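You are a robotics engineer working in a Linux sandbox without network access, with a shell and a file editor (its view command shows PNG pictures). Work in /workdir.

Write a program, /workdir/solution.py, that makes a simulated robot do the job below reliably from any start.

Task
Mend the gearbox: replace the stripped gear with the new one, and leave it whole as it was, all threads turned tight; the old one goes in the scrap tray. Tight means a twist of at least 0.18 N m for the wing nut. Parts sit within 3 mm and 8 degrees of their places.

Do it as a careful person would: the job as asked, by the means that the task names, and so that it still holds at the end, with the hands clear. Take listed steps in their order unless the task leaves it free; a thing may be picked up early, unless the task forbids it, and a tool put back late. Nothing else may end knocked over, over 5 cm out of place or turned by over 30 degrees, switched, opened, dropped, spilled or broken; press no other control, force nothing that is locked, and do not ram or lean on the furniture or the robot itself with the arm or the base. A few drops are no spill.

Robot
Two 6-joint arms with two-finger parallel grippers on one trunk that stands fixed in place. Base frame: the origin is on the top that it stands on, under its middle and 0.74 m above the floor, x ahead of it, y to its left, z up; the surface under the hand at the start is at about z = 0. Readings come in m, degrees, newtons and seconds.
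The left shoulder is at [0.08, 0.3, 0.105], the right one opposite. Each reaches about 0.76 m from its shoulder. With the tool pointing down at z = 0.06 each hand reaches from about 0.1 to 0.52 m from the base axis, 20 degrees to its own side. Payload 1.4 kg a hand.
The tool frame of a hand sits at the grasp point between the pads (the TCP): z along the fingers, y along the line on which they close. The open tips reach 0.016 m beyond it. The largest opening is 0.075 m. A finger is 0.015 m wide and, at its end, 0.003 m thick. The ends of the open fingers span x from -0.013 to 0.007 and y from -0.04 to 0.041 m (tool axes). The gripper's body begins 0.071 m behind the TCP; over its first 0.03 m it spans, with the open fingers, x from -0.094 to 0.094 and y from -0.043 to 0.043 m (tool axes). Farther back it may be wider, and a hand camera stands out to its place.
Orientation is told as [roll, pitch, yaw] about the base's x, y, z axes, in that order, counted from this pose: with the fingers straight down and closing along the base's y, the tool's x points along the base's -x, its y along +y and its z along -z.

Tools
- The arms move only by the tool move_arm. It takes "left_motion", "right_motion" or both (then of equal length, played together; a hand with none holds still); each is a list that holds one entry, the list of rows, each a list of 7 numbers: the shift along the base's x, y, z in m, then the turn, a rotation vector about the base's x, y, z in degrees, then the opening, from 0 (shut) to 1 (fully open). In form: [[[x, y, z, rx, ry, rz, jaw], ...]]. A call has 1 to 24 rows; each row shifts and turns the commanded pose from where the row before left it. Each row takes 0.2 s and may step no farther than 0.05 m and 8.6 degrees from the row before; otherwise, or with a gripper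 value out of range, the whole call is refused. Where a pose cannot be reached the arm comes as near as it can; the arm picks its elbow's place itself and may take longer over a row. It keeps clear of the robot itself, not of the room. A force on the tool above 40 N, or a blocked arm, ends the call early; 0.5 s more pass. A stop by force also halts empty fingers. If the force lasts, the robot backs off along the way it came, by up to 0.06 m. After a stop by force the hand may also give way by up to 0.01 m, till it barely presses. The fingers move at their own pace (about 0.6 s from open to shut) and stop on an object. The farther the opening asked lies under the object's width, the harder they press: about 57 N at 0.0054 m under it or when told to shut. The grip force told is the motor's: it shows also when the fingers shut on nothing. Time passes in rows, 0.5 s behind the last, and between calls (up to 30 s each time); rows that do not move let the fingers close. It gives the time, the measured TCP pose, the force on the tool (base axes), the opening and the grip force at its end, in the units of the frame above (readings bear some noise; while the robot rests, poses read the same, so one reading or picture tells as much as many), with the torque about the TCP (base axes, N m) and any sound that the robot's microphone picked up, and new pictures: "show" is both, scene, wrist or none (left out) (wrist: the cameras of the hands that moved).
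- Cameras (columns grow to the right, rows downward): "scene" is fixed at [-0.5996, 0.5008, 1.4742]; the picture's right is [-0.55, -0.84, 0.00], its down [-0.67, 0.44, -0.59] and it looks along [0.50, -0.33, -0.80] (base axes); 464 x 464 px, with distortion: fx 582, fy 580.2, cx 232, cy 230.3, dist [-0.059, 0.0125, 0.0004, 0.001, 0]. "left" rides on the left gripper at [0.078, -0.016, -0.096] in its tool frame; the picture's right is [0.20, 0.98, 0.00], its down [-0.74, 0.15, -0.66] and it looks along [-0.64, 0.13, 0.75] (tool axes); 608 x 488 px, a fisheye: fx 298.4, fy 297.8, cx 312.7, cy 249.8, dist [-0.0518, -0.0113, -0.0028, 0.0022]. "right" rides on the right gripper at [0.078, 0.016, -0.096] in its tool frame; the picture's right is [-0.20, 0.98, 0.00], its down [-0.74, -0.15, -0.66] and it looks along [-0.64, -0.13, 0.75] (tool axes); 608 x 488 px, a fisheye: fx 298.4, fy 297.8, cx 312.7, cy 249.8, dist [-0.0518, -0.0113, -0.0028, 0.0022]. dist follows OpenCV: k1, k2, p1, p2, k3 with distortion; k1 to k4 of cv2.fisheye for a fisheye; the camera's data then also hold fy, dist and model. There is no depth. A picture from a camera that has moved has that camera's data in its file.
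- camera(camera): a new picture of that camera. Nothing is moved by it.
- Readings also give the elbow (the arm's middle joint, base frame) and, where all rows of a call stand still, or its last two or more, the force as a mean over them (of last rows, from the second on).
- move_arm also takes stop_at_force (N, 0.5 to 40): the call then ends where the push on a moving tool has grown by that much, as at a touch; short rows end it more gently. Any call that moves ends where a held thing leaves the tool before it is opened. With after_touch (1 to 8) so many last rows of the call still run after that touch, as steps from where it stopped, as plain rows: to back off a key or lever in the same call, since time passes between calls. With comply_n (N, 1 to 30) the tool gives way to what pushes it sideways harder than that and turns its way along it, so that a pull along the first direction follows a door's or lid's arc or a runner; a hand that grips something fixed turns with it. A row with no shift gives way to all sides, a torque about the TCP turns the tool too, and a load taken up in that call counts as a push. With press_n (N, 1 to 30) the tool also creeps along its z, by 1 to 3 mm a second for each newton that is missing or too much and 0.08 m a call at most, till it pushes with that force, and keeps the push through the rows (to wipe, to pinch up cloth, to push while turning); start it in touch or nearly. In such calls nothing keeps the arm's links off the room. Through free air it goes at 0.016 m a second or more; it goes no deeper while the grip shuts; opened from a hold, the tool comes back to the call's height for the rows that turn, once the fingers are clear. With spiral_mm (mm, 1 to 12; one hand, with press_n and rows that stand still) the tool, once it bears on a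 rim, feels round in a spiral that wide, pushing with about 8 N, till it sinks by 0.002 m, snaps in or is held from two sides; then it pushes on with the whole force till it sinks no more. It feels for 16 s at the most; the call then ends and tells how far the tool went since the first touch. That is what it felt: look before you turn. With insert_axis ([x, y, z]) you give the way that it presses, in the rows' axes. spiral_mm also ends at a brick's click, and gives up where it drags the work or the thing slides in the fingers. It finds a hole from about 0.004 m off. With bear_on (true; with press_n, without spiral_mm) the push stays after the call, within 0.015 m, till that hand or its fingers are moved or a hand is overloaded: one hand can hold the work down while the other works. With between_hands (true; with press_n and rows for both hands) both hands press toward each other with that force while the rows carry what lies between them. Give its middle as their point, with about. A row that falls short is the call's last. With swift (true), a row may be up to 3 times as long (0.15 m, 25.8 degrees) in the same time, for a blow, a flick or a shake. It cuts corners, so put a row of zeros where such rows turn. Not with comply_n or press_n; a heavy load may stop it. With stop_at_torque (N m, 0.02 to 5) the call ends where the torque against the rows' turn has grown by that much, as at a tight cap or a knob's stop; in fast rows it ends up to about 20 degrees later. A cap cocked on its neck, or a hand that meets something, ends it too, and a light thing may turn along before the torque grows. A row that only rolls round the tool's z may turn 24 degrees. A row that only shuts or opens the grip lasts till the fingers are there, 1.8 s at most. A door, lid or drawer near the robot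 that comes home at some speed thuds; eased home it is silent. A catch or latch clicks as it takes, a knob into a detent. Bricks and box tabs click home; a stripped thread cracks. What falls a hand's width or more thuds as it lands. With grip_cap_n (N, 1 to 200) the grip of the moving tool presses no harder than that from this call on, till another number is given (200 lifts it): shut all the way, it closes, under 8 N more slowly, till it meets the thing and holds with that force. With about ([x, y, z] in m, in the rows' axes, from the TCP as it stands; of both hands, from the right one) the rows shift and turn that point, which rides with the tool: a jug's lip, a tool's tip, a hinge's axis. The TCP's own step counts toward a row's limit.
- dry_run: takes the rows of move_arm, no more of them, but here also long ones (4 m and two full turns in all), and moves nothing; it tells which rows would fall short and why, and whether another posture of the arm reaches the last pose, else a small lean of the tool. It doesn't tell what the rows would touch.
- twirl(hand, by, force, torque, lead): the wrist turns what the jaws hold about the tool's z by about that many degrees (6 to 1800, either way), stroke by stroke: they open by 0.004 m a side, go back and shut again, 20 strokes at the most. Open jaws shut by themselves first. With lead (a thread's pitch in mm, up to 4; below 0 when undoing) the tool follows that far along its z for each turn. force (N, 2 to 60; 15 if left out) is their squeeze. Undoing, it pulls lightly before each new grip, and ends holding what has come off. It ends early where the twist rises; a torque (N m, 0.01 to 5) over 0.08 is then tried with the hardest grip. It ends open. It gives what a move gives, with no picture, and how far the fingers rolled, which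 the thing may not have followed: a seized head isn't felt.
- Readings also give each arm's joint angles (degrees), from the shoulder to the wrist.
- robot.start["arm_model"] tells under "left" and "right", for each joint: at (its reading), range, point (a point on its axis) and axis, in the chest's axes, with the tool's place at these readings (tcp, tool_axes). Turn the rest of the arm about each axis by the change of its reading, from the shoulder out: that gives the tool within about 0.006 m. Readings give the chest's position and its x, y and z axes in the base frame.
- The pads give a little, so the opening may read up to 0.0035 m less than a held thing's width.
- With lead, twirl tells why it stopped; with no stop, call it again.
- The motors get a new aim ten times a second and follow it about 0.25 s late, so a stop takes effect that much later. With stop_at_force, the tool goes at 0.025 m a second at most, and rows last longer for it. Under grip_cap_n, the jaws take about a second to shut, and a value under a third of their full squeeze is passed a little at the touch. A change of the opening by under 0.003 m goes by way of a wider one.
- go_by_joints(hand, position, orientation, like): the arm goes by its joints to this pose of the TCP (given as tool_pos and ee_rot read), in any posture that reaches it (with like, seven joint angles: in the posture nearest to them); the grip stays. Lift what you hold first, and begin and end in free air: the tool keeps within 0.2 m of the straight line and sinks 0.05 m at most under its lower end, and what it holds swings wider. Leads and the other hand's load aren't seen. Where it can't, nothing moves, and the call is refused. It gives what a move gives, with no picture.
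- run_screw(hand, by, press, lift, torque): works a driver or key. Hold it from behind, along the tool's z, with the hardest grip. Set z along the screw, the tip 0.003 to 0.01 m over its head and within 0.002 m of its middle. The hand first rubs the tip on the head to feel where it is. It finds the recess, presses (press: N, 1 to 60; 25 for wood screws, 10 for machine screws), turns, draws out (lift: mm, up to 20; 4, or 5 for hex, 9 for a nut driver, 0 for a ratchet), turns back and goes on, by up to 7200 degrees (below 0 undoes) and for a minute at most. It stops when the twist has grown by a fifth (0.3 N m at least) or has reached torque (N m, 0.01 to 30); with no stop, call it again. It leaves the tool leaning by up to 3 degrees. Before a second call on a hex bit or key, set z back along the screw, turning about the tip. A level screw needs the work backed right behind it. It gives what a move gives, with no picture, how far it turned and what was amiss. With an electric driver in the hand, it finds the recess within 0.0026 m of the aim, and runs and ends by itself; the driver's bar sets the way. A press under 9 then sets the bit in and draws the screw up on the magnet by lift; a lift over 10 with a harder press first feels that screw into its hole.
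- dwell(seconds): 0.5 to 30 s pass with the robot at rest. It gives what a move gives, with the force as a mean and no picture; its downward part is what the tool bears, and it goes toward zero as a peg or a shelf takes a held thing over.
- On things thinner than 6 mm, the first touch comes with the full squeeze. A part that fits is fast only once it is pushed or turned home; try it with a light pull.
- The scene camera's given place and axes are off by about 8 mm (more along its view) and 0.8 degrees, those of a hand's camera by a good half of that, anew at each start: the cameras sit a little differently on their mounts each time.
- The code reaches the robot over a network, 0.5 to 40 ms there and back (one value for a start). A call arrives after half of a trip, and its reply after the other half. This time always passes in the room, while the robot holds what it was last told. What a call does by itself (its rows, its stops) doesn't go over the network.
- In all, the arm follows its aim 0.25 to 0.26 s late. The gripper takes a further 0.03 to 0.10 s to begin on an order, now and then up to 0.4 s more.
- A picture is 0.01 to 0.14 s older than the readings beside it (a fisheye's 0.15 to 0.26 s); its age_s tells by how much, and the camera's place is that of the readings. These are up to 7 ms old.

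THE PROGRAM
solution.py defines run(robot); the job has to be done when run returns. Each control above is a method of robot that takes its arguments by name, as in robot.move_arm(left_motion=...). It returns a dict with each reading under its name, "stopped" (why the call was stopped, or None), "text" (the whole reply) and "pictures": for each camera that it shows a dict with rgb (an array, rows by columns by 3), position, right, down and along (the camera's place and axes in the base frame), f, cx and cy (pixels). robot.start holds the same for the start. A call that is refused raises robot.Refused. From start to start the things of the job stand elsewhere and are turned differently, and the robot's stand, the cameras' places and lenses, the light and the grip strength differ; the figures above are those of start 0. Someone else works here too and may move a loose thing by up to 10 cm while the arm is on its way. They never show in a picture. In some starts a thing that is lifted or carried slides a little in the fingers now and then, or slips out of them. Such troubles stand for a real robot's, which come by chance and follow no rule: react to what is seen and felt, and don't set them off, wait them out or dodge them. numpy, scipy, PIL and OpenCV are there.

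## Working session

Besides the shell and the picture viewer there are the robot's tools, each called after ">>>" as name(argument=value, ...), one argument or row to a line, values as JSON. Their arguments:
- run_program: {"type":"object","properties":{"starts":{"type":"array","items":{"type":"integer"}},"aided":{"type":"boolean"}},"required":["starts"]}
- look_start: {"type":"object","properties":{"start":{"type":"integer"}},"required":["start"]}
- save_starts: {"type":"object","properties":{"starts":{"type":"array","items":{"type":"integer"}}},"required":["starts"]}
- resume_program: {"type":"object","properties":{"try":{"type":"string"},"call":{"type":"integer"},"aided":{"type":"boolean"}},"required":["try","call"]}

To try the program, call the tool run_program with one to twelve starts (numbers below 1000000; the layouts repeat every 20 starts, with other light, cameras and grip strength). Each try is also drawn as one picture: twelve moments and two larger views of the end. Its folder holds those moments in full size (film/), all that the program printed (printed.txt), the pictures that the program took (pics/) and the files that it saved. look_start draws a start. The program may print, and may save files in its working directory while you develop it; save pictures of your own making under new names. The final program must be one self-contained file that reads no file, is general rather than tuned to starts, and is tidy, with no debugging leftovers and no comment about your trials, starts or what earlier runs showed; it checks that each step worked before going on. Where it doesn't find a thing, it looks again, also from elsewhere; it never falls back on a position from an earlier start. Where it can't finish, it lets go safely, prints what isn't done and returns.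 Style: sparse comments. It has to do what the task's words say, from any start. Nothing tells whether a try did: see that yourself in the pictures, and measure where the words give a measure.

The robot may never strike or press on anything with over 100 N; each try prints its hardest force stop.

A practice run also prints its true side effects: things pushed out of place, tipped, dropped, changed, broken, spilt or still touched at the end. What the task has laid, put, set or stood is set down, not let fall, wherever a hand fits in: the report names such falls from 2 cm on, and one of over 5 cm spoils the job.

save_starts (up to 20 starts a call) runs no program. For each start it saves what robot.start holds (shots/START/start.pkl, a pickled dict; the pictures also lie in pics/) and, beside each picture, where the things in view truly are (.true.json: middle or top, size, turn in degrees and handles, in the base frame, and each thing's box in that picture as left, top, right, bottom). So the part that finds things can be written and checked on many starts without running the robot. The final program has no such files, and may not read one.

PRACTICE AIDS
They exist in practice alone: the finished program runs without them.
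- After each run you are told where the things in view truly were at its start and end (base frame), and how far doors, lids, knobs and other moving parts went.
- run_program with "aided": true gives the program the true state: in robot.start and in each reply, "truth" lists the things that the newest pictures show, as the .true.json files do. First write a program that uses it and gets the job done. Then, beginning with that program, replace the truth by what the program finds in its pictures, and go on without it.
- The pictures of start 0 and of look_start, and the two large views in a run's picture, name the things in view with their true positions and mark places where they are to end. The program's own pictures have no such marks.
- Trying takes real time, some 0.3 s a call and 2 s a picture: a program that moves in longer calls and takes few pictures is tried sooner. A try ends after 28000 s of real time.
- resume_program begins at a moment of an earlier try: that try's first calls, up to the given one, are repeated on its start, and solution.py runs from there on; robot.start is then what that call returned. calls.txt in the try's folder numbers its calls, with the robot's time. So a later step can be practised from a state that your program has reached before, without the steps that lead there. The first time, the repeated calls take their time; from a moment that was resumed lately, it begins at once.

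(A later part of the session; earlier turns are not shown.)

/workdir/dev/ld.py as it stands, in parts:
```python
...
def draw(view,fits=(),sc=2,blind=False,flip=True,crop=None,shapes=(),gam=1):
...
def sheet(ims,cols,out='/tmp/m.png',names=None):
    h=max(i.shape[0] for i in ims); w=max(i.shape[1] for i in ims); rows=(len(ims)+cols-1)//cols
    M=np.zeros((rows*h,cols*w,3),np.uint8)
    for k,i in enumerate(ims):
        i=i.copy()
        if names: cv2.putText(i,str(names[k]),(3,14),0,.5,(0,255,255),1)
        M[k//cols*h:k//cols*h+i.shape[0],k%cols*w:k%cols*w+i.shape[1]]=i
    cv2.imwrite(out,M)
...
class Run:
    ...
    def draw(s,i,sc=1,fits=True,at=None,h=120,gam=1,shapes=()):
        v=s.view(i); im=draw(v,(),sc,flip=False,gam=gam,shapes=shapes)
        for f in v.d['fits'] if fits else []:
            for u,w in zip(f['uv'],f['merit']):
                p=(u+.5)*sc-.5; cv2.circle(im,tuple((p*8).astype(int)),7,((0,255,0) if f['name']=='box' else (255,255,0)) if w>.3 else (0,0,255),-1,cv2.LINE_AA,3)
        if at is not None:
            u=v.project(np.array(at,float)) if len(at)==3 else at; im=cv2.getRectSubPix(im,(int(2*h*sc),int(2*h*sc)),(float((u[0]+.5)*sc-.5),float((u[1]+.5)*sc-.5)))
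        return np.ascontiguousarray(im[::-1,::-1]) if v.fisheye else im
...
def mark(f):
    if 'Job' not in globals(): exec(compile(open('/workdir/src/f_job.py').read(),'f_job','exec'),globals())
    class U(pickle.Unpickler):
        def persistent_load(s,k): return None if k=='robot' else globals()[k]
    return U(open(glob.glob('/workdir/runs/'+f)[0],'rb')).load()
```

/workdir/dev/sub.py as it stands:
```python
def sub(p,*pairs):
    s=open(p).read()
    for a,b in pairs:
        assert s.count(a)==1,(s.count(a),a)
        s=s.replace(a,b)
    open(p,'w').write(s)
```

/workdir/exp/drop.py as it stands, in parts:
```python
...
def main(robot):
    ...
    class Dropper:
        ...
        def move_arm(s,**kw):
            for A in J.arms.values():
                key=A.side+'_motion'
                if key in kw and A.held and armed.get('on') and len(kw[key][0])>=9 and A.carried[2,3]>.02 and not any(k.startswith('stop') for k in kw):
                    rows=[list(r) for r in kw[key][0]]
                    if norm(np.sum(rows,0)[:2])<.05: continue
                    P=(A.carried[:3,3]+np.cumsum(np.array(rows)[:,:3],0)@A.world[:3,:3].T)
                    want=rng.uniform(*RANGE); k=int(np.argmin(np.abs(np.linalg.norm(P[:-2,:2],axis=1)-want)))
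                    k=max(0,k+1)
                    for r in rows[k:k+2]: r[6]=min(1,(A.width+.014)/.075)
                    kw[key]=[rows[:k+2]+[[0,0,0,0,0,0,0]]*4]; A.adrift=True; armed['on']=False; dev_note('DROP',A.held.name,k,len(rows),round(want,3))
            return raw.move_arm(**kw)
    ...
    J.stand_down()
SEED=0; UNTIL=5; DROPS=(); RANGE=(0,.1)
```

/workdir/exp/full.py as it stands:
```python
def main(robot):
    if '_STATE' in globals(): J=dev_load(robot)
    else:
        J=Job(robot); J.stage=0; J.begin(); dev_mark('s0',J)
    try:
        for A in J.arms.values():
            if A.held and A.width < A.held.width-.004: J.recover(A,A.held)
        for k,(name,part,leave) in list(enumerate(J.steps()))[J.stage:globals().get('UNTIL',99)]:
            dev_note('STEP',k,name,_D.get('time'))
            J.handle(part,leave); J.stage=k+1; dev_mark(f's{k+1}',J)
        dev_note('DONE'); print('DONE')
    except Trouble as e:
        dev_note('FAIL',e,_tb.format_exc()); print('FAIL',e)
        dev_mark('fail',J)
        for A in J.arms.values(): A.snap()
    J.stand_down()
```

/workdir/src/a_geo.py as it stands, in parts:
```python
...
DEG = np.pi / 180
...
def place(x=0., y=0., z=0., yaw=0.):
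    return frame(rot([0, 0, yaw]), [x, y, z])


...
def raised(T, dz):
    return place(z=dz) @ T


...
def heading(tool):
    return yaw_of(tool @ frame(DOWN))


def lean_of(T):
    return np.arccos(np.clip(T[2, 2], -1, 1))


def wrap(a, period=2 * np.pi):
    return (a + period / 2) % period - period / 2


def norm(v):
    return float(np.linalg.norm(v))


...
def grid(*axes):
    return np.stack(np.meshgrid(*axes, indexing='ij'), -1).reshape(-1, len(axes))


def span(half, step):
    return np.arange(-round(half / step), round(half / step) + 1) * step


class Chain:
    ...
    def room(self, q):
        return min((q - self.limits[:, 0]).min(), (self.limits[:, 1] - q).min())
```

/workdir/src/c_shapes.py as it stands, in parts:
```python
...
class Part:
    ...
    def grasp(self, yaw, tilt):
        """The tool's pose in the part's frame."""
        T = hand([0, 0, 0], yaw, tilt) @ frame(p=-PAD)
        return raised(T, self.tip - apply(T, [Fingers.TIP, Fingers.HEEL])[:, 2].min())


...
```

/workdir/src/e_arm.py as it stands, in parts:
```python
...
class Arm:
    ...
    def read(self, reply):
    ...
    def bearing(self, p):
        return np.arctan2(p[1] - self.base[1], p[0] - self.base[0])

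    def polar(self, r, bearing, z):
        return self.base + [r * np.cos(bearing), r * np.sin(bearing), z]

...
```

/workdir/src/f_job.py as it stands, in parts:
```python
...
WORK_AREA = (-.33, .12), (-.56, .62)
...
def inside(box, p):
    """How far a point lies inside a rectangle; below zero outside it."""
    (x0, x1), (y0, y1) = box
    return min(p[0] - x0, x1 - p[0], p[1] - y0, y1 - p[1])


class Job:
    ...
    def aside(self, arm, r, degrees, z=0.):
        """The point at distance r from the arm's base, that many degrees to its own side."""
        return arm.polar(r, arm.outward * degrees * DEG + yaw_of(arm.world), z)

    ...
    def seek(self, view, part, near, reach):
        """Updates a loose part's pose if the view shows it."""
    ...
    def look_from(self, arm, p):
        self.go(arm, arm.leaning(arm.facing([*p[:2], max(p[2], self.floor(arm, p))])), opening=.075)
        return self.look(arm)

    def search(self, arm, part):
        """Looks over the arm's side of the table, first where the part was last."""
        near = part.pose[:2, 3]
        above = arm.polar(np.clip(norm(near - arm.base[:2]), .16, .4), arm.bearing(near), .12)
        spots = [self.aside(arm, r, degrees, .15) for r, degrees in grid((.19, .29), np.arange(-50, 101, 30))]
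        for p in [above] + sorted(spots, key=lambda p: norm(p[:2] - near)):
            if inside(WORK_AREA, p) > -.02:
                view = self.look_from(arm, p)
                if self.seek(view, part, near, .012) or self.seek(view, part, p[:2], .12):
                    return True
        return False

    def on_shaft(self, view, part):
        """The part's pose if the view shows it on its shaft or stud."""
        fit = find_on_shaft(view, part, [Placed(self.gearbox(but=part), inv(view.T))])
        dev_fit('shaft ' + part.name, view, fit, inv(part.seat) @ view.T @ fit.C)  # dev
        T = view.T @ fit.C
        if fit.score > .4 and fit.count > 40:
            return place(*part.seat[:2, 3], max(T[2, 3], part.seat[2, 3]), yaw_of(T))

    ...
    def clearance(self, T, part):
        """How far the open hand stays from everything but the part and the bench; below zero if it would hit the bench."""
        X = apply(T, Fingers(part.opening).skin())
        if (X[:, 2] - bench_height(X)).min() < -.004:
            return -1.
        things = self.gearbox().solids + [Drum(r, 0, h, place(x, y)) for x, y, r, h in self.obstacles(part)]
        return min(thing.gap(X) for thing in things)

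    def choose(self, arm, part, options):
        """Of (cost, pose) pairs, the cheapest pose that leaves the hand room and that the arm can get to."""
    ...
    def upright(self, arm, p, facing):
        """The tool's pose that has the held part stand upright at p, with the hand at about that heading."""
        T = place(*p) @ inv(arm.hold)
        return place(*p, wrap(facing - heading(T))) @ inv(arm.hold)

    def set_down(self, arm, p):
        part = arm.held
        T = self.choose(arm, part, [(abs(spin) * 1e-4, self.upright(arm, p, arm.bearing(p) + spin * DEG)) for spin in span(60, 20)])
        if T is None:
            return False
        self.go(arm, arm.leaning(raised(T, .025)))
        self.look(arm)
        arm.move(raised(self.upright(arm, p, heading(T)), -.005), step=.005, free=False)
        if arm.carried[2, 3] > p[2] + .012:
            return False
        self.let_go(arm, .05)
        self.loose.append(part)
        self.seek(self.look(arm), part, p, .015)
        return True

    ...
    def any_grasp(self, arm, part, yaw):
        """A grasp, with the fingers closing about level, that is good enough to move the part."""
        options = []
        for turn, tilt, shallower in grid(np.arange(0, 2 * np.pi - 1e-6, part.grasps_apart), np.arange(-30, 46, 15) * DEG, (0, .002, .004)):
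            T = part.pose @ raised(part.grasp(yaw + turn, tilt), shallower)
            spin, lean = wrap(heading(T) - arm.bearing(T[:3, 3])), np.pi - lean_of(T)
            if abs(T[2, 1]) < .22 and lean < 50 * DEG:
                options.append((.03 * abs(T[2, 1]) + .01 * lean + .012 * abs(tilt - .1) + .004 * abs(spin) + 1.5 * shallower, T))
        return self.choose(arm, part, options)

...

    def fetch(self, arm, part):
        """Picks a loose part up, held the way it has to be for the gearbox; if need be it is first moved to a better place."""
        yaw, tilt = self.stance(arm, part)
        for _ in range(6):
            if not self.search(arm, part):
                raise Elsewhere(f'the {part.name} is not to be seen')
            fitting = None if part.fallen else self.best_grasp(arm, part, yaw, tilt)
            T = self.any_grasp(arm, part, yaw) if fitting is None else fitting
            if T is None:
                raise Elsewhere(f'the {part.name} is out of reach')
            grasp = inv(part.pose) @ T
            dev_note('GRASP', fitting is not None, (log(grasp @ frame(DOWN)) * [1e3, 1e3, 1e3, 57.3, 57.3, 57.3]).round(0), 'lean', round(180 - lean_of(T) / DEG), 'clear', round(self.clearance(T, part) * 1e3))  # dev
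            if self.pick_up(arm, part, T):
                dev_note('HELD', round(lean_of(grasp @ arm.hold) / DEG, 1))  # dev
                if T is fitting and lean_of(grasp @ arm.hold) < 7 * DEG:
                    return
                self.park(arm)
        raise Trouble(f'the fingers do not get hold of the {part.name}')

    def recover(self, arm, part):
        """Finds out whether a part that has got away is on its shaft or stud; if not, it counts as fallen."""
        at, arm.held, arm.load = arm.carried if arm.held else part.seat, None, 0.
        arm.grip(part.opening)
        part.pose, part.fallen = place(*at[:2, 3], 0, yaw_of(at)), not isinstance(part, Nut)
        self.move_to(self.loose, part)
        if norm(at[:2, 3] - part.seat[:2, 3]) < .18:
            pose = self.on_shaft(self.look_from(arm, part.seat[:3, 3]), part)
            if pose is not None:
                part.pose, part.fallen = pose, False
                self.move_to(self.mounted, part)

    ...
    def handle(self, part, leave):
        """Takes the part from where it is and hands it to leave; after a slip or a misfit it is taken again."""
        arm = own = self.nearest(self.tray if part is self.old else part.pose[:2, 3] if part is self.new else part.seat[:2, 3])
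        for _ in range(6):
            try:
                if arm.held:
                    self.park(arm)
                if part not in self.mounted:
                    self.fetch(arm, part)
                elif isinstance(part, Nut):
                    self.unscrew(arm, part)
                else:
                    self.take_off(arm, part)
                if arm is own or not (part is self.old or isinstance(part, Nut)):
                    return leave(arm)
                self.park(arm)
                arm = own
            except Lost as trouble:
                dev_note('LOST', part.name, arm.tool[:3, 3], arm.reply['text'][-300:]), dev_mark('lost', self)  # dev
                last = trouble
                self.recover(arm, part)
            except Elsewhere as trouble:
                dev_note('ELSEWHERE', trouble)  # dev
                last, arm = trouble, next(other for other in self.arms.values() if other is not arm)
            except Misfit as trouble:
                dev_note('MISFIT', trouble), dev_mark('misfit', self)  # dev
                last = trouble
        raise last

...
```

View /tmp/m.png

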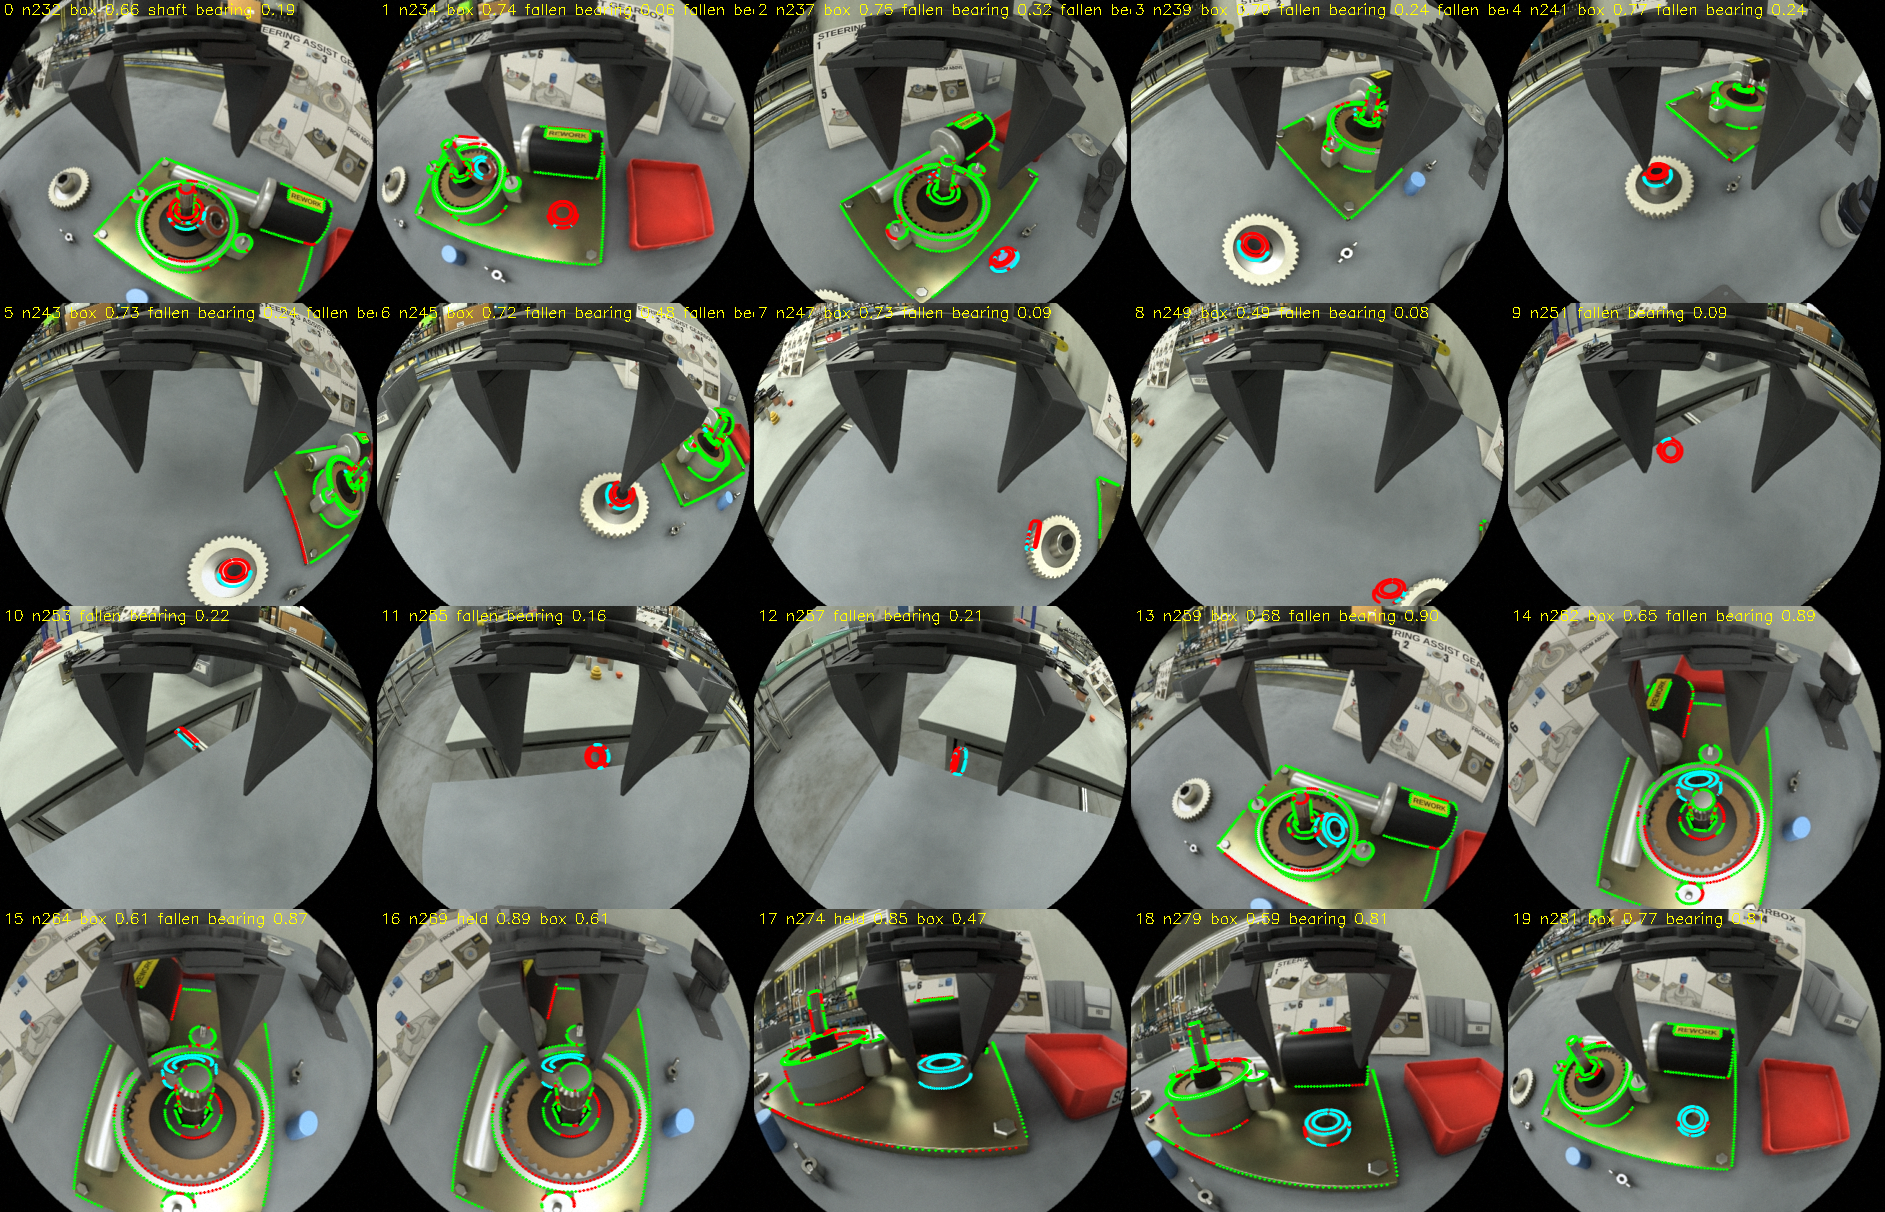

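```bash
cd /workdir; python - <<'E'
exec(open('dev/sub.py').read())
s=open('src/f_job.py').read()
a=s.index("    def search(self, arm, part):"); b=s.index("    def on_shaft(")
s=s[:a]+'''    def above(self, arm, part):
        near = part.pose[:2, 3]
        return arm.polar(np.clip(norm(near - arm.base[:2]), .16, .4), arm.bearing(near), .12)

    def search(self, arm, part):
        """Looks over the arm's side of the table, first where the part was last."""
        near = part.pose[:2, 3]
        spots = [self.aside(arm, r, degrees, .15) for r, degrees in grid((.19, .29), np.arange(-50, 101, 30))]
        for p in [self.above(arm, part)] + sorted(spots, key=lambda p: norm(p[:2] - near)):
            if inside(WORK_AREA, p) > -.02:
                view = self.look_from(arm, p)
                if self.seek(view, part, near, .012):
                    return True
                if self.seek(view, part, p[:2], .12):
                    if part.fallen:
                        self.seek(self.look_from(arm, self.above(arm, part)), part, part.pose[:2, 3], .012)
                    return True
        return False

'''+s[b:]
open('src/f_job.py','w').write(s)
sub('src/f_job.py',
('''            pose = self.on_shaft(self.look_from(arm, part.seat[:3, 3]), part)
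            if pose is not None:
''','''            view = self.look_from(arm, part.seat[:3, 3])
            pose = self.on_shaft(view, part)
            if pose is None:
                self.seek(view, part, part.seat[:2, 3], .14)
            else:
'''),
('''    def fetch(self, arm, part):
        """Picks a loose part up, held the way it has to be for the gearbox; if need be it is first moved to a better place."""''',
'''    def fetch(self, arm, part, anyhow=False):
        """Picks a loose part up, anyhow or held the way it has to be for the gearbox; for that it may first be set down anew."""'''),
("if T is fitting and lean_of(grasp @ arm.hold) < 7 * DEG:","if anyhow or T is fitting and lean_of(grasp @ arm.hold) < 7 * DEG:"),
("self.fetch(arm, part)\n","self.fetch(arm, part, anyhow=leave == self.park)\n"))
E
sed -i 's/^SEED=0; UNTIL=5; DROPS=()/SEED=0; UNTIL=8; DROPS=(4,5,6,7)/' exp/drop.py; python dev/build.py exp/drop.py
```

```text
(no output)
```

>>> run_program(
  starts=[0,1,3,4,5,6,7,9,10,13,14,16],
  aided=true,
)

```text
start 0: the program ran to its end; ended at 531 s after 335 calls; force stops 0; side effects: sd bearing is still touched; picture: runs/032_start0/film.png
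truly, at the start (base frame, m): new gear middle [0.27, 0.321, 0.018], turned 151.0 degrees; gearbox cover middle [0.31, 0.05, 0.072], turned -90.0 degrees; wing nut middle [0.31, 0.123, 0.073], turned -90.0 degrees; wing nut middle [0.31, -0.023, 0.073], turned -90.0 degrees; spline cap middle [0.31, 0.05, 0.108], turned -90.0 degrees; scrap tray top [0.32, -0.27, 0.004], turned -90.0 degrees; scrap tray middle [0.32, -0.27, 0.015], turned -90.0 degrees; leaflet middle [0.599, 0.079, 0.133], turned -70.0 degrees; parts bin middle [0.665, -0.48, 0.063], turned -88.0 degrees
truly, at the end (base frame, m): new gear middle [0.31, 0.05, 0.051], turned 150.0 degrees; shaft bearing middle [0.094, 0.575, 0.039], turned 41.0 degrees; gearbox cover middle [0.262, 0.526, 0.016], turned -39.0 degrees; wing nut middle [0.179, 0.104, 0.01], turned 140.0 degrees; wing nut middle [0.182, -0.112, 0.01], turned -143.0 degrees; spline cap middle [0.294, 0.211, 0.016], turned -45.0 degrees; stripped gear middle [0.32, -0.267, 0.022], turned -138.0 degrees; scrap tray top [0.32, -0.27, 0.004], turned -90.0 degrees; scrap tray middle [0.32, -0.27, 0.015], turned -90.0 degrees; parts bin middle [0.665, -0.48, 0.063], turned -88.0 degrees; leaflet middle [0.599, 0.079, 0.133], turned -70.0 degrees
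"solution.py", line 945, in send
    reply = self.robot.move_arm(**{self.side + '_motion': [rows[i:i + 24]]}, **options)
  File "solution.py", line 1787, in f
    r = getattr(s._r, name)(**kw); _D['log'].append((name, kw, s._strip(r))); _D['n'] += 1
  File "solution.py", line 1851, in move_arm
    return raw.move_arm(**kw)
           ~~~~~~~~~~~~^^^^^^
           ~~~~~~~~~~~~^^
Refused: the rows must be a list of 1 to 24 entries

start 1: the program ran to its end; ended at 549 s after 327 calls; force stops 0; side effects: sd bearing is still touched; picture: runs/032_start1/film.png
truly, at the start (base frame, m): new gear middle [0.367, 0.334, 0.018], turned 166.0 degrees; gearbox cover middle [0.31, 0.1, 0.072], turned -90.0 degrees; wing nut middle [0.31, 0.173, 0.073], turned -90.0 degrees; wing nut middle [0.31, 0.027, 0.073], turned -90.0 degrees; spline cap middle [0.31, 0.1, 0.108], turned -90.0 degrees; scrap tray top [0.32, -0.22, 0.004], turned -90.0 degrees; scrap tray middle [0.32, -0.22, 0.015], turned -90.0 degrees; leaflet middle [0.651, 0.2, 0.133], turned -82.0 degrees; parts bin middle [0.665, -0.43, 0.063], turned -88.0 degrees
truly, at the end (base frame, m): new gear middle [0.31, 0.1, 0.051], turned 31.0 degrees; shaft bearing middle [0.001, 0.538, 0.039], turned 61.0 degrees; gearbox cover middle [0.261, 0.506, 0.016], turned -40.0 degrees; wing nut middle [0.277, 0.249, 0.01], turned 161.0 degrees; wing nut middle [0.091, 0.589, 0.01], turned -93.0 degrees; spline cap middle [0.185, 0.098, 0.016], turned -130.0 degrees; stripped gear middle [0.327, -0.219, 0.022], turned -132.0 degrees; scrap tray top [0.32, -0.22, 0.004], turned -90.0 degrees; scrap tray middle [0.32, -0.22, 0.015], turned -90.0 degrees; parts bin middle [0.665, -0.43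, 0.063], turned -88.0 degrees
"solution.py", line 945, in send
    reply = self.robot.move_arm(**{self.side + '_motion': [rows[i:i + 24]]}, **options)
  File "solution.py", line 1787, in f
    r = getattr(s._r, name)(**kw); _D['log'].append((name, kw, s._strip(r))); _D['n'] += 1
  File "solution.py", line 1851, in move_arm
    return raw.move_arm(**kw)
           ~~~~~~~~~~~~^^^^^^
           ~~~~~~~~~~~~^^
Refused: the rows must be a list of 1 to 24 entries

start 3: the program ran to its end; ended at 438 s after 255 calls; force stops 0; side effects: none; picture: runs/032_start3/film.png
truly, at the start (base frame, m): new gear middle [0.197, 0.381, 0.018], turned 158.0 degrees; gearbox cover middle [0.36, 0.1, 0.072], turned -90.0 degrees; wing nut middle [0.36, 0.173, 0.073], turned -90.0 degrees; wing nut middle [0.36, 0.027, 0.073], turned -90.0 degrees; spline cap middle [0.36, 0.1, 0.108], turned -90.0 degrees; scrap tray top [0.37, -0.22, 0.004], turned -90.0 degrees; scrap tray middle [0.37, -0.22, 0.015], turned -90.0 degrees; parts bin middle [0.715, -0.43, 0.063], turned -88.0 degrees; leaflet middle [0.668, -0.025, 0.133], turned -94.0 degrees
truly, at the end (base frame, m): new gear middle [0.197, 0.381, 0.018], turned 158.0 degrees; shaft bearing middle [0.259, 0.503, 0.006], turned -13.0 degrees; gearbox cover middle [0.174, 0.07, 0.016], turned -151.0 degrees; wing nut middle [0.329, 0.394, 0.01], turned -176.0 degrees; wing nut middle [0.262, 0.271, 0.01], turned 155.0 degrees; spline cap middle [0.346, 0.291, 0.016], turned -58.0 degrees; stripped gear middle [0.385, 0.055, 0.099], turned -116.0 degrees; scrap tray top [0.37, -0.22, 0.004], turned -90.0 degrees; scrap tray middle [0.37, -0.22, 0.015], turned -90.0 degrees
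FAIL the stripped gear is out of reach

start 4: the program ran to its end; ended at 535 s after 322 calls; force stops 0; side effects: sd bearing is still touched; picture: runs/032_start4/film.png
truly, at the start (base frame, m): new gear middle [0.166, 0.222, 0.018], turned 91.0 degrees; gearbox cover middle [0.31, -0.05, 0.072], turned -90.0 degrees; wing nut middle [0.31, 0.023, 0.073], turned -90.0 degrees; wing nut middle [0.31, -0.123, 0.073], turned -90.0 degrees; spline cap middle [0.31, -0.05, 0.108], turned -90.0 degrees; scrap tray top [0.32, -0.37, 0.004], turned -90.0 degrees; scrap tray middle [0.32, -0.37, 0.015], turned -90.0 degrees; leaflet middle [0.564, -0.121, 0.133], turned -86.0 degrees; parts bin middle [0.665, -0.58, 0.063], turned -88.0 degrees
truly, at the end (base frame, m): new gear middle [0.31, -0.05, 0.051], turned 30.0 degrees; shaft bearing middle [0.236, -0.59, 0.038], turned -168.0 degrees; gearbox cover middle [0.123, -0.549, 0.016], turned -174.0 degrees; wing nut middle [0.278, -0.196, 0.02], turned 160.0 degrees; spline cap middle [0.189, -0.064, 0.016], turned -13.0 degrees; stripped gear middle [0.322, -0.37, 0.022], turned -156.0 degrees; scrap tray top [0.32, -0.37, 0.004], turned -90.0 degrees; scrap tray middle [0.32, -0.37, 0.015], turned -90.0 degrees; parts bin middle [0.665, -0.58, 0.063], turned -88.0 degrees
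"solution.py", line 945, in send
    reply = self.robot.move_arm(**{self.side + '_motion': [rows[i:i + 24]]}, **options)
  File "solution.py", line 1787, in f
    r = getattr(s._r, name)(**kw); _D['log'].append((name, kw, s._strip(r))); _D['n'] += 1
  File "solution.py", line 1851, in move_arm
    return raw.move_arm(**kw)
           ~~~~~~~~~~~~^^^^^^
           ~~~~~~~~~~~~^^
Refused: the rows must be a list of 1 to 24 entries

start 5: the program ran to its end; ended at 815 s after 380 calls; force stops 0; side effects: sd worn was dropped, not set down; picture: runs/032_start5/film.png
truly, at the start (base frame, m): new gear middle [0.248, 0.303, 0.018], turned -165.0 degrees; gearbox cover middle [0.26, 0.1, 0.072], turned -90.0 degrees; wing nut middle [0.26, 0.173, 0.073], turned -90.0 degrees; wing nut middle [0.26, 0.027, 0.073], turned -90.0 degrees; spline cap middle [0.26, 0.1, 0.108], turned -90.0 degrees; scrap tray top [0.27, -0.22, 0.004], turned -90.0 degrees; scrap tray middle [0.27, -0.22, 0.015], turned -90.0 degrees; leaflet middle [0.57, 0.202, 0.133], turned -85.0 degrees; parts bin middle [0.615, -0.43, 0.063], turned -88.0 degrees
truly, at the end (base frame, m): new gear middle [0.248, 0.303, 0.018], turned -165.0 degrees; shaft bearing middle [0.149, 0.655, 0.006], turned 31.0 degrees; gearbox cover middle [0.254, 0.503, 0.016], turned -46.0 degrees; wing nut middle [-0.038, 0.572, 0.01], turned -64.0 degrees; wing nut middle [0.114, 0.521, 0.01], turned -79.0 degrees; spline cap middle [0.083, 0.588, 0.016], turned 40.0 degrees; stripped gear middle [0.258, 0.06, 0.078], turned 161.0 degrees; scrap tray top [0.27, -0.22, 0.004], turned -90.0 degrees; scrap tray middle [0.27, -0.22, 0.015], turned -90.0 degrees; leaflet middle [0.57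, 0.202, 0.133], turned -85.0 degrees; parts bin middle [0.615, -0.43, 0.063], turned -88.0 degrees
FAIL the stripped gear is not to be seen

start 6: the program ran to its end; ended at 661 s after 390 calls; force stops 0; side effects: sd bearing is still touched; picture: runs/032_start6/film.png
truly, at the start (base frame, m): new gear middle [0.265, 0.279, 0.018], turned -6.0 degrees; gearbox cover middle [0.26, 0.0, 0.072], turned -90.0 degrees; wing nut middle [0.26, 0.073, 0.073], turned -90.0 degrees; wing nut middle [0.26, -0.073, 0.073], turned -90.0 degrees; spline cap middle [0.26, 0.0, 0.108], turned -90.0 degrees; scrap tray top [0.27, -0.32, 0.004], turned -90.0 degrees; scrap tray middle [0.27, -0.32, 0.015], turned -90.0 degrees; leaflet middle [0.554, -0.058, 0.133], turned -87.0 degrees; parts bin middle [0.615, -0.53, 0.063], turned -88.0 degrees
truly, at the end (base frame, m): new gear middle [0.26, 0.0, 0.051], turned 150.0 degrees; shaft bearing middle [0.076, 0.581, 0.037], turned 66.0 degrees; gearbox cover middle [0.249, 0.502, 0.016], turned -44.0 degrees; wing nut middle [0.185, 0.149, 0.01], turned 175.0 degrees; wing nut middle [0.237, -0.509, 0.01], turned 107.0 degrees; spline cap middle [0.251, 0.165, 0.016], turned -29.0 degrees; stripped gear middle [0.268, -0.32, 0.022], turned -91.0 degrees; scrap tray top [0.269, -0.32, 0.004], turned -90.0 degrees; scrap tray middle [0.269, -0.32, 0.015], turned -90.0 degrees; leaflet middle [0.554, -0.058, 0.133], turned -87.0 degrees; parts bin middle [0.615, -0.53, 0.063], turned -88.0 degrees
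"solution.py", line 945, in send
    reply = self.robot.move_arm(**{self.side + '_motion': [rows[i:i + 24]]}, **options)
  File "solution.py", line 1787, in f
    r = getattr(s._r, name)(**kw); _D['log'].append((name, kw, s._strip(r))); _D['n'] += 1
  File "solution.py", line 1851, in move_arm
    return raw.move_arm(**kw)
           ~~~~~~~~~~~~^^^^^^
           ~~~~~~~~~~~~^^
Refused: the rows must be a list of 1 to 24 entries

start 7: the program ran to its end; ended at 855 s after 401 calls; force stops 0; side effects: none; picture: runs/032_start7/film.png
truly, at the start (base frame, m): new gear middle [0.305, 0.205, 0.018], turned -171.0 degrees; gearbox cover middle [0.31, 0.0, 0.072], turned -90.0 degrees; wing nut middle [0.31, 0.073, 0.073], turned -90.0 degrees; wing nut middle [0.31, -0.073, 0.073], turned -90.0 degrees; spline cap middle [0.31, 0.0, 0.108], turned -90.0 degrees; scrap tray top [0.32, -0.32, 0.004], turned -90.0 degrees; scrap tray middle [0.32, -0.32, 0.015], turned -90.0 degrees; leaflet middle [0.596, -0.135, 0.133], turned -83.0 degrees; parts bin middle [0.665, -0.53, 0.063], turned -88.0 degrees
truly, at the end (base frame, m): new gear middle [0.347, 0.017, 0.078], turned 110.0 degrees; shaft bearing middle [0.207, 0.152, 0.006], turned -148.0 degrees; gearbox cover middle [0.303, 0.434, 0.016], turned -59.0 degrees; wing nut middle [0.156, 0.553, 0.01], turned -132.0 degrees; wing nut middle [0.182, -0.096, 0.01], turned -127.0 degrees; spline cap middle [0.183, 0.085, 0.016], turned -101.0 degrees; stripped gear middle [0.317, -0.32, 0.022], turned -144.0 degrees; scrap tray top [0.32, -0.32, 0.004], turned -90.0 degrees; scrap tray middle [0.32, -0.32, 0.015], turned -90.0 degrees; leaflet middle [0.596, -0.135, 0.133],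 turned -83.0 degrees; parts bin middle [0.665, -0.53, 0.063], turned -88.0 degrees
FAIL the new gear is not to be seen

start 9: the program ran to its end; ended at 782 s after 365 calls; force stops 0; side effects: sd worn was dropped, not set down; picture: runs/032_start9/film.png
truly, at the start (base frame, m): new gear middle [0.263, 0.416, 0.018], turned 9.0 degrees; gearbox cover middle [0.36, 0.1, 0.072], turned -90.0 degrees; wing nut middle [0.36, 0.173, 0.073], turned -90.0 degrees; wing nut middle [0.36, 0.027, 0.073], turned -90.0 degrees; spline cap middle [0.36, 0.1, 0.108], turned -90.0 degrees; scrap tray top [0.37, -0.22, 0.004], turned -90.0 degrees; scrap tray middle [0.37, -0.22, 0.015], turned -90.0 degrees; parts bin middle [0.715, -0.43, 0.063], turned -88.0 degrees; leaflet middle [0.659, -0.029, 0.133], turned -79.0 degrees
truly, at the end (base frame, m): 
FAIL the stripped gear is not to be seen

start 10: the program ran to its end; ended at 877 s after 410 calls; force stops 0; side effects: none; picture: runs/032_start10/film.png
truly, at the start (base frame, m): new gear middle [0.26, 0.182, 0.018], turned 27.0 degrees; gearbox cover middle [0.31, -0.05, 0.072], turned -90.0 degrees; wing nut middle [0.31, 0.023, 0.073], turned -90.0 degrees; wing nut middle [0.31, -0.123, 0.073], turned -90.0 degrees; spline cap middle [0.31, -0.05, 0.108], turned -90.0 degrees; scrap tray top [0.32, -0.37, 0.004], turned -90.0 degrees; scrap tray middle [0.32, -0.37, 0.015], turned -90.0 degrees; leaflet middle [0.631, -0.196, 0.133], turned -102.0 degrees; parts bin middle [0.665, -0.58, 0.063], turned -88.0 degrees
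truly, at the end (base frame, m): new gear middle [0.26, 0.182, 0.018], turned 27.0 degrees; shaft bearing middle [0.263, -0.521, 0.006], turned -75.0 degrees; gearbox cover middle [0.127, -0.546, 0.016], turned -166.0 degrees; wing nut middle [0.191, 0.095, 0.01], turned -81.0 degrees; wing nut middle [0.186, -0.122, 0.01], turned 168.0 degrees; spline cap middle [0.191, -0.049, 0.016], turned -48.0 degrees; stripped gear middle [0.298, -0.088, 0.079], turned 43.0 degrees; scrap tray top [0.32, -0.37, 0.004], turned -90.0 degrees; scrap tray middle [0.32, -0.37, 0.015], turned -90.0 degrees; leaflet middle [0.631, -0.196, 0.133], turned -102.0 degrees
FAIL the stripped gear is not to be seen

start 13: the program ran to its end; ended at 691 s after 391 calls; force stops 0; side effects: none; picture: runs/032_start13/film.png
truly, at the start (base frame, m): new gear middle [0.364, 0.242, 0.018], turned -126.0 degrees; gearbox cover middle [0.31, 0.0, 0.072], turned -90.0 degrees; wing nut middle [0.31, 0.073, 0.073], turned -90.0 degrees; wing nut middle [0.31, -0.073, 0.073], turned -90.0 degrees; spline cap middle [0.31, 0.0, 0.108], turned -90.0 degrees; scrap tray top [0.32, -0.32, 0.004], turned -90.0 degrees; scrap tray middle [0.32, -0.32, 0.015], turned -90.0 degrees; leaflet middle [0.61, -0.101, 0.133], turned -83.0 degrees; parts bin middle [0.665, -0.53, 0.063], turned -88.0 degrees
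truly, at the end (base frame, m): new gear middle [0.31, 0.0, 0.051], turned 150.0 degrees; shaft bearing middle [0.31, 0.0, 0.075], turned 123.0 degrees; gearbox cover middle [0.292, 0.437, 0.016], turned -59.0 degrees; wing nut middle [0.182, 0.069, 0.01], turned 105.0 degrees; wing nut middle [0.183, -0.077, 0.01], turned -141.0 degrees; spline cap middle [0.296, 0.156, 0.016], turned -71.0 degrees; stripped gear middle [0.321, -0.321, 0.022], turned -143.0 degrees; scrap tray top [0.32, -0.32, 0.004], turned -90.0 degrees; scrap tray middle [0.32, -0.32, 0.015], turned -90.0 degrees; parts bin middle [0.665, -0.53, 0.063], turned -88.0 degrees
DONE

start 14: the program ran to its end; ended at 603 s after 375 calls; force stops 0; side effects: sd bearing is still touched; picture: runs/032_start14/film.png
truly, at the start (base frame, m): new gear middle [0.271, 0.335, 0.018], turned -62.0 degrees; gearbox cover middle [0.26, 0.1, 0.072], turned -90.0 degrees; wing nut middle [0.26, 0.173, 0.073], turned -90.0 degrees; wing nut middle [0.26, 0.027, 0.073], turned -90.0 degrees; spline cap middle [0.26, 0.1, 0.108], turned -90.0 degrees; scrap tray top [0.27, -0.22, 0.004], turned -90.0 degrees; scrap tray middle [0.27, -0.22, 0.015], turned -90.0 degrees; parts bin middle [0.615, -0.43, 0.063], turned -88.0 degrees; leaflet middle [0.598, 0.065, 0.133], turned -81.0 degrees
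truly, at the end (base frame, m): new gear middle [0.26, 0.1, 0.051], turned -149.0 degrees; shaft bearing middle [0.071, 0.643, 0.033], turned 39.0 degrees; gearbox cover middle [0.207, 0.519, 0.016], turned -34.0 degrees; wing nut middle [-0.041, 0.487, 0.01], turned -86.0 degrees; wing nut middle [-0.055, 0.568, 0.01], turned -70.0 degrees; spline cap middle [0.024, 0.564, 0.016], turned 49.0 degrees; stripped gear middle [0.273, -0.218, 0.022], turned -70.0 degrees; scrap tray top [0.27, -0.22, 0.004], turned -90.0 degrees; scrap tray middle [0.27, -0.22, 0.015], turned -90.0 degrees; parts bin middle [0.615, -0.43, 0.063], turned -88.0 degrees
"solution.py", line 945, in send
    reply = self.robot.move_arm(**{self.side + '_motion': [rows[i:i + 24]]}, **options)
  File "solution.py", line 1787, in f
    r = getattr(s._r, name)(**kw); _D['log'].append((name, kw, s._strip(r))); _D['n'] += 1
  File "solution.py", line 1851, in move_arm
    return raw.move_arm(**kw)
           ~~~~~~~~~~~~^^^^^^
           ~~~~~~~~~~~~^^
Refused: the rows must be a list of 1 to 24 entries

start 16: the program ran to its end; ended at 579 s after 365 calls; force stops 0; side effects: none; picture: runs/032_start16/film.png
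truly, at the start (base frame, m): new gear middle [0.369, 0.275, 0.018], turned -149.0 degrees; gearbox cover middle [0.31, 0.05, 0.072], turned -90.0 degrees; wing nut middle [0.31, 0.123, 0.073], turned -90.0 degrees; wing nut middle [0.31, -0.023, 0.073], turned -90.0 degrees; spline cap middle [0.31, 0.05, 0.108], turned -90.0 degrees; scrap tray top [0.32, -0.27, 0.004], turned -90.0 degrees; scrap tray middle [0.32, -0.27, 0.015], turned -90.0 degrees; leaflet middle [0.604, 0.031, 0.133], turned -92.0 degrees; parts bin middle [0.665, -0.48, 0.063], turned -88.0 degrees
truly, at the end (base frame, m): new gear middle [0.31, 0.05, 0.051], turned 150.0 degrees; shaft bearing middle [0.31, 0.05, 0.075], turned -83.0 degrees; gearbox cover middle [0.296, 0.453, 0.016], turned -59.0 degrees; wing nut middle [0.294, 0.2, 0.01], turned 135.0 degrees; wing nut middle [0.187, -0.061, 0.01], turned -141.0 degrees; spline cap middle [0.187, 0.088, 0.016], turned -64.0 degrees; stripped gear middle [0.321, -0.269, 0.022], turned -139.0 degrees; scrap tray top [0.32, -0.27, 0.004], turned -90.0 degrees; scrap tray middle [0.32, -0.27, 0.015], turned -90.0 degrees; parts bin middle [0.665, -0.48, 0.063], turned -88.0 degrees
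DONE
```

```bash
cd /workdir; for s in 0 1 3 4 5 6 7 9 10 13 14 16; do echo "$s: $(grep -h ' DROP \|GRASP False\|ELSEW\|MISFIT' runs/032_start$s/dev.txt | cut -c1-85 | sed 's/  */ /g' | tr '\n' ';')"; done | cut -c1-520; python - <<'E'
exec(open('dev/ld.py').read())
ims=[];names=[]
for s in (3,5,7,9,10):
    R=Run(f'032_start{s}')
    L=open(R.dir+'/dev.txt').read().splitlines()
    l=[x for x in L if ' LOST ' in x][-1]; n=int(l.split()[0])
    i=[i for i,v in enumerate(R.views) if v['n']>n][0]
    nm={'bearing':'shaft bearing'}.get(l.split('LOST ')[1].split(' [')[0],l.split('LOST ')[1].split(' [')[0])
    t=[t for v in R.views[i:] for t in (v['truth'] or []) if t['name']==nm]
    for j in (i,i+1):
        ims.append(R.draw(j,sc=1.3,fits=False,at=[0,0,.07],h=140)); 
        names.append(f'{s} {nm} tilt {t[0]["tilt"] if t else None} {t[-1]["tilt"] if t else None}')
sheet(ims,4,names=names)
E
```

```text
0: 257 DROP new gear 10 15 0.03;265 GRASP False [ -0. -1. 36. 14. 10. -105.] lean 1 clear 18;334 DROP bearing 21 24 0.075;
1: 262 DROP new gear 7 14 0.079;326 DROP bearing 22 24 0.03;
3: 229 DROP stripped gear 3 17 0.049;236 ELSEWHERE the stripped gear is out of reach;239 ELSEWHERE the stripped gear is out of reach;242 ELSEWHERE the stripped gear is out of reach;245 ELSEWHERE the stripped gear is out of reach;248 ELSEWHERE the stripped gear is out of reach;
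4: 260 DROP new gear 11 16 0.03;321 DROP bearing 21 24 0.075;
5: 246 DROP stripped gear 3 17 0.052;273 ELSEWHERE the stripped gear is not to be seen;300 ELSEWHERE the stripped gear is not to be seen;323 ELSEWHERE the stripped gear is not to be seen;350 ELSEWHERE the stripped gear is not to be seen;373 ELSEWHERE the stripped gear is not to be seen;
6: 218 DROP bearing 6 24 0.097;262 DROP stripped gear 3 17 0.072;276 GRASP False [-1. -0. 36. -0. 0. 25.] lean 6 clear 20;331 DROP new gear 8 15 0.083;389 DROP bearing 22 24 0.041;
7: 260 DROP new gear 10 15 0.03;291 ELSEWHERE the new gear is not to be seen;315 ELSEWHERE the new gear is not to be seen;342 ELSEWHERE the new gear is not to be seen;367 ELSEWHERE the new gear is not to be seen;394 ELSEWHERE the new gear is not to be seen;
9: 208 DROP bearing 2 24 0.059;216 GRASP False [ 2. 3. 19. -16. -9. -122.] lean 1 clear 1;247 DROP stripped gear 1 17 0.027;270 ELSEWHERE the stripped gear is not to be seen;295 ELSEWHERE the stripped gear is not to be seen;314 ELSEWHERE the stripped gear is not to be seen;339 ELSEWHERE the stripped gear is not to be seen;358 ELSEWHERE the stripped gear is not to be seen;
10: 234 DROP bearing 3 13 0.056;242 GRASP False [ 0. 4. 18. -23. 24. 85.] lean 29 clear 1;273 DROP stripped gear 2 17 0.042;304 ELSEWHERE the stripped gear is not to be seen;326 ELSEWHERE the stripped gear is not to be seen;353 ELSEWHERE the stripped gear is not to be seen;376 ELSEWHERE the stripped gear is not to be seen;403 ELSEWHERE the stripped gear is not to be seen;
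13: 259 DROP new gear 9 14 0.03;267 GRASP False [ -3. 1. 37. -2. -15. -18.] lean 2 clear 25;337 DROP bearing 7 13 0.075;
14: 235 DROP stripped gear 4 17 0.092;243 GRASP False [-1. -0. 36. -0. -0. 19.] lean 11 clear 23;293 DROP new gear 8 14 0.06;308 GRASP False [ -1. 0. 36. -0. 0. -27.] lean 7 clear 31;374 DROP bearing 20 24 0.099;
16: 302 DROP bearing 10 15 0.048;310 GRASP False [ -1. -3. 18. 28. 21. -103.] lean 3 clear 1;
```

View /tmp/m.png

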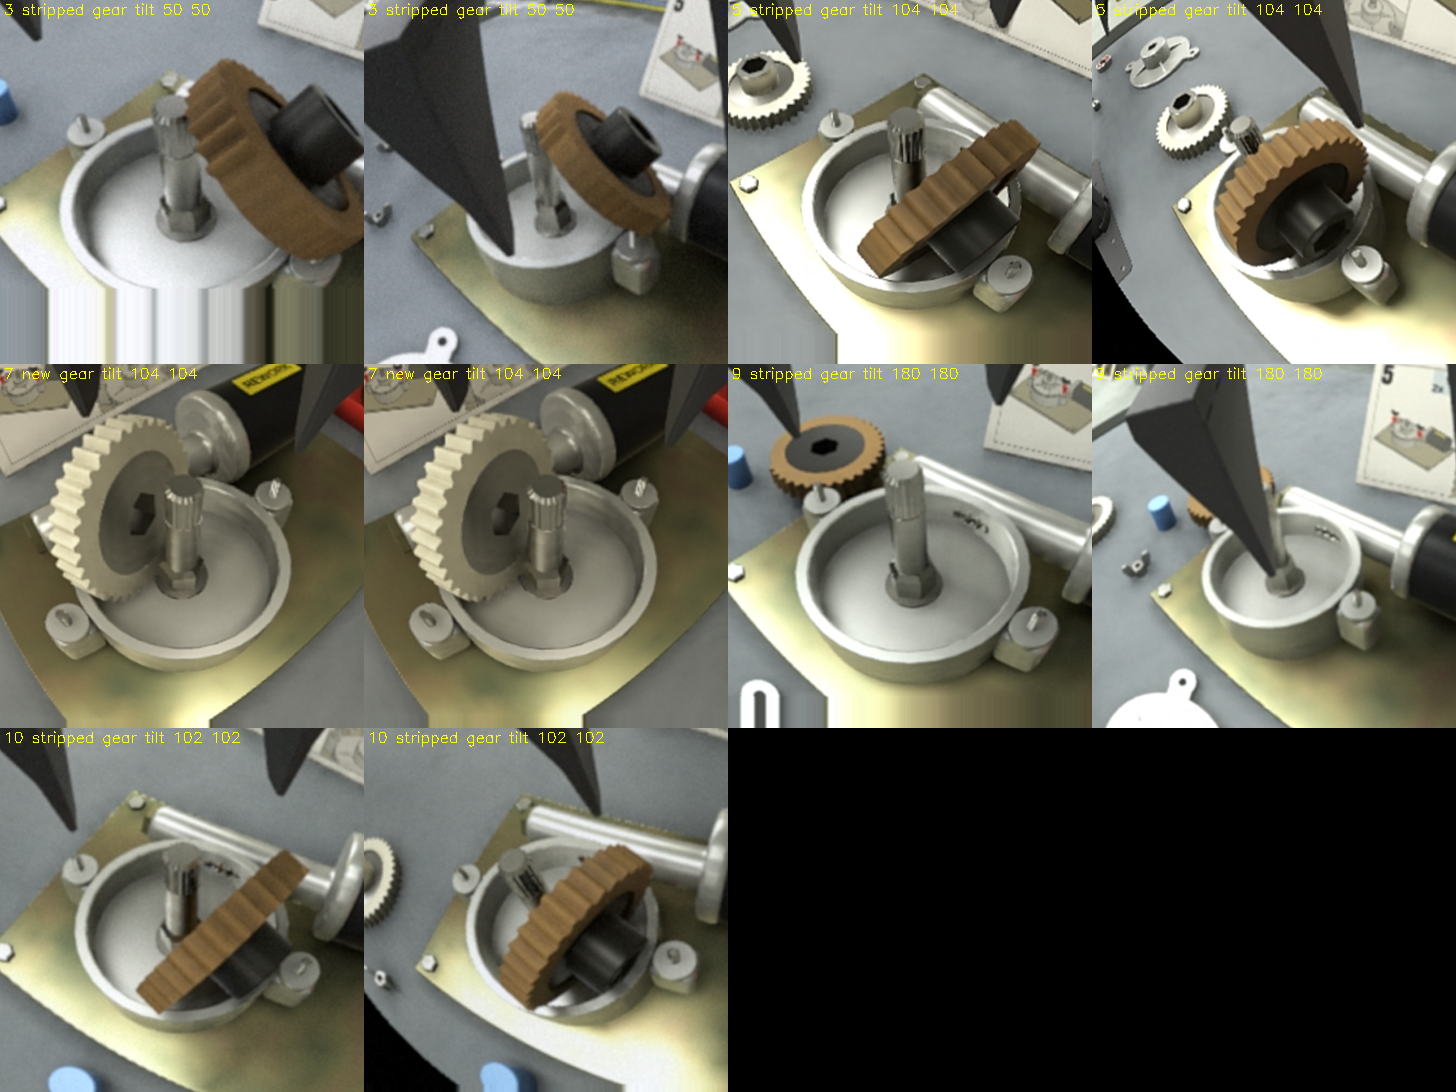

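```bash
cd /workdir; python - <<'E'
exec(open('dev/ld.py').read())
J=mark('032_start3/mark_fail*')
part=J.old; print(part.pose.round(3),part.fallen)
class Rb:
    def dry_run(s,**k): return {'text':''}
for side,arm in J.arms.items():
    arm.robot=Rb(); rows=[]
    for turn, tilt, shallower in grid(np.arange(0, 2 * np.pi - 1e-6, part.grasps_apart), np.arange(-45, 61, 15) * DEG, (0,)):
        T = part.pose @ raised(part.grasp(turn, tilt), shallower)
        spin, lean = wrap(heading(T) - arm.bearing(T[:3, 3])), np.pi - lean_of(T)
        if abs(T[2, 1]) < .45 and lean < 60 * DEG and arm.room(T)>-3*DEG:
            print(side,'tilt',round(tilt/DEG),'roll',T[2,1].round(2),'spin',round(spin/DEG),'lean',round(lean/DEG),'room',round(arm.room(T)/DEG,1),'clear',round(J.clearance(T,part)*1e3))
E
```

```text
[[ 0.787  0.131  0.603  0.015]
 [ 0.227  0.848 -0.48  -0.035]
 [-0.574  0.514  0.637  0.087]
 [ 0.     0.     0.     1.   ]] True
right tilt -45 roll -0.16 spin 104 lean 10 room 4.3 clear 16
right tilt -45 roll -0.35 spin 114 lean 20 room 3.9 clear 16
right tilt 60 roll 0.16 spin -78 lean 14 room 6.2 clear 23
right tilt 30 roll 0.35 spin -63 lean 26 room -0.4 clear 21
right tilt 45 roll 0.35 spin -66 lean 20 room 18.5 clear 20
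right tilt 60 roll 0.35 spin -69 lean 24 room 30.8 clear 18
left tilt 60 roll -0.24 spin -14 lean 18 room 5.4 clear 32
left tilt 60 roll -0.04 spin -6 lean 10 room 9.6 clear 29
left tilt 60 roll 0.16 spin 3 lean 14 room 9.0 clear 23
left tilt 60 roll 0.35 spin 12 lean 24 room 3.6 clear 18
```

```bash
cd /workdir; python - <<'E'
exec(open('dev/sub.py').read())
sub('src/f_job.py',
("np.arange(-30, 46, 15) * DEG, (0, .002, .004))","span(45, 15) * DEG, (0, .002, .004))"),
("if abs(T[2, 1]) < .22 and lean","if abs(T[2, 1]) < .37 and lean"),
("(.03 * abs(T[2, 1]) +","(.05 * abs(T[2, 1]) +"),
("        T = self.choose(arm, part, [(abs(spin) * 1e-4, self.upright(arm, p, arm.bearing(p) + spin * DEG)) for spin in span(60, 20)])",
 "        T = self.choose(arm, part, [(.008 * abs(spin) ** 1.5, self.upright(arm, p, arm.bearing(p) + spin)) for spin in span(100, 20) * DEG])"))
sub('exp/drop.py',("kw[key]=[rows[:k+2]+[[0,0,0,0,0,0,0]]*4]","kw[key]=[(rows[:k+2]+[[0,0,0,0,0,0,0]]*4)[:24]]"))
E
python dev/build.py exp/full.py; cp -r src dev/src_033; cat dev/sm.sh
```

```text
#!/bin/bash
for d in /workdir/runs/$1_*; do echo "== $(basename $d) $(tail -1 $d/dev.txt)"; grep "MISFIT\|FAIL\|LOST\|MISS\|SNAP\|SHORT" $d/dev.txt | grep -v "torque against\|twist" | sed 's/time_s.*stop/stop/' | cut -c1-${W:-170}; done
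```

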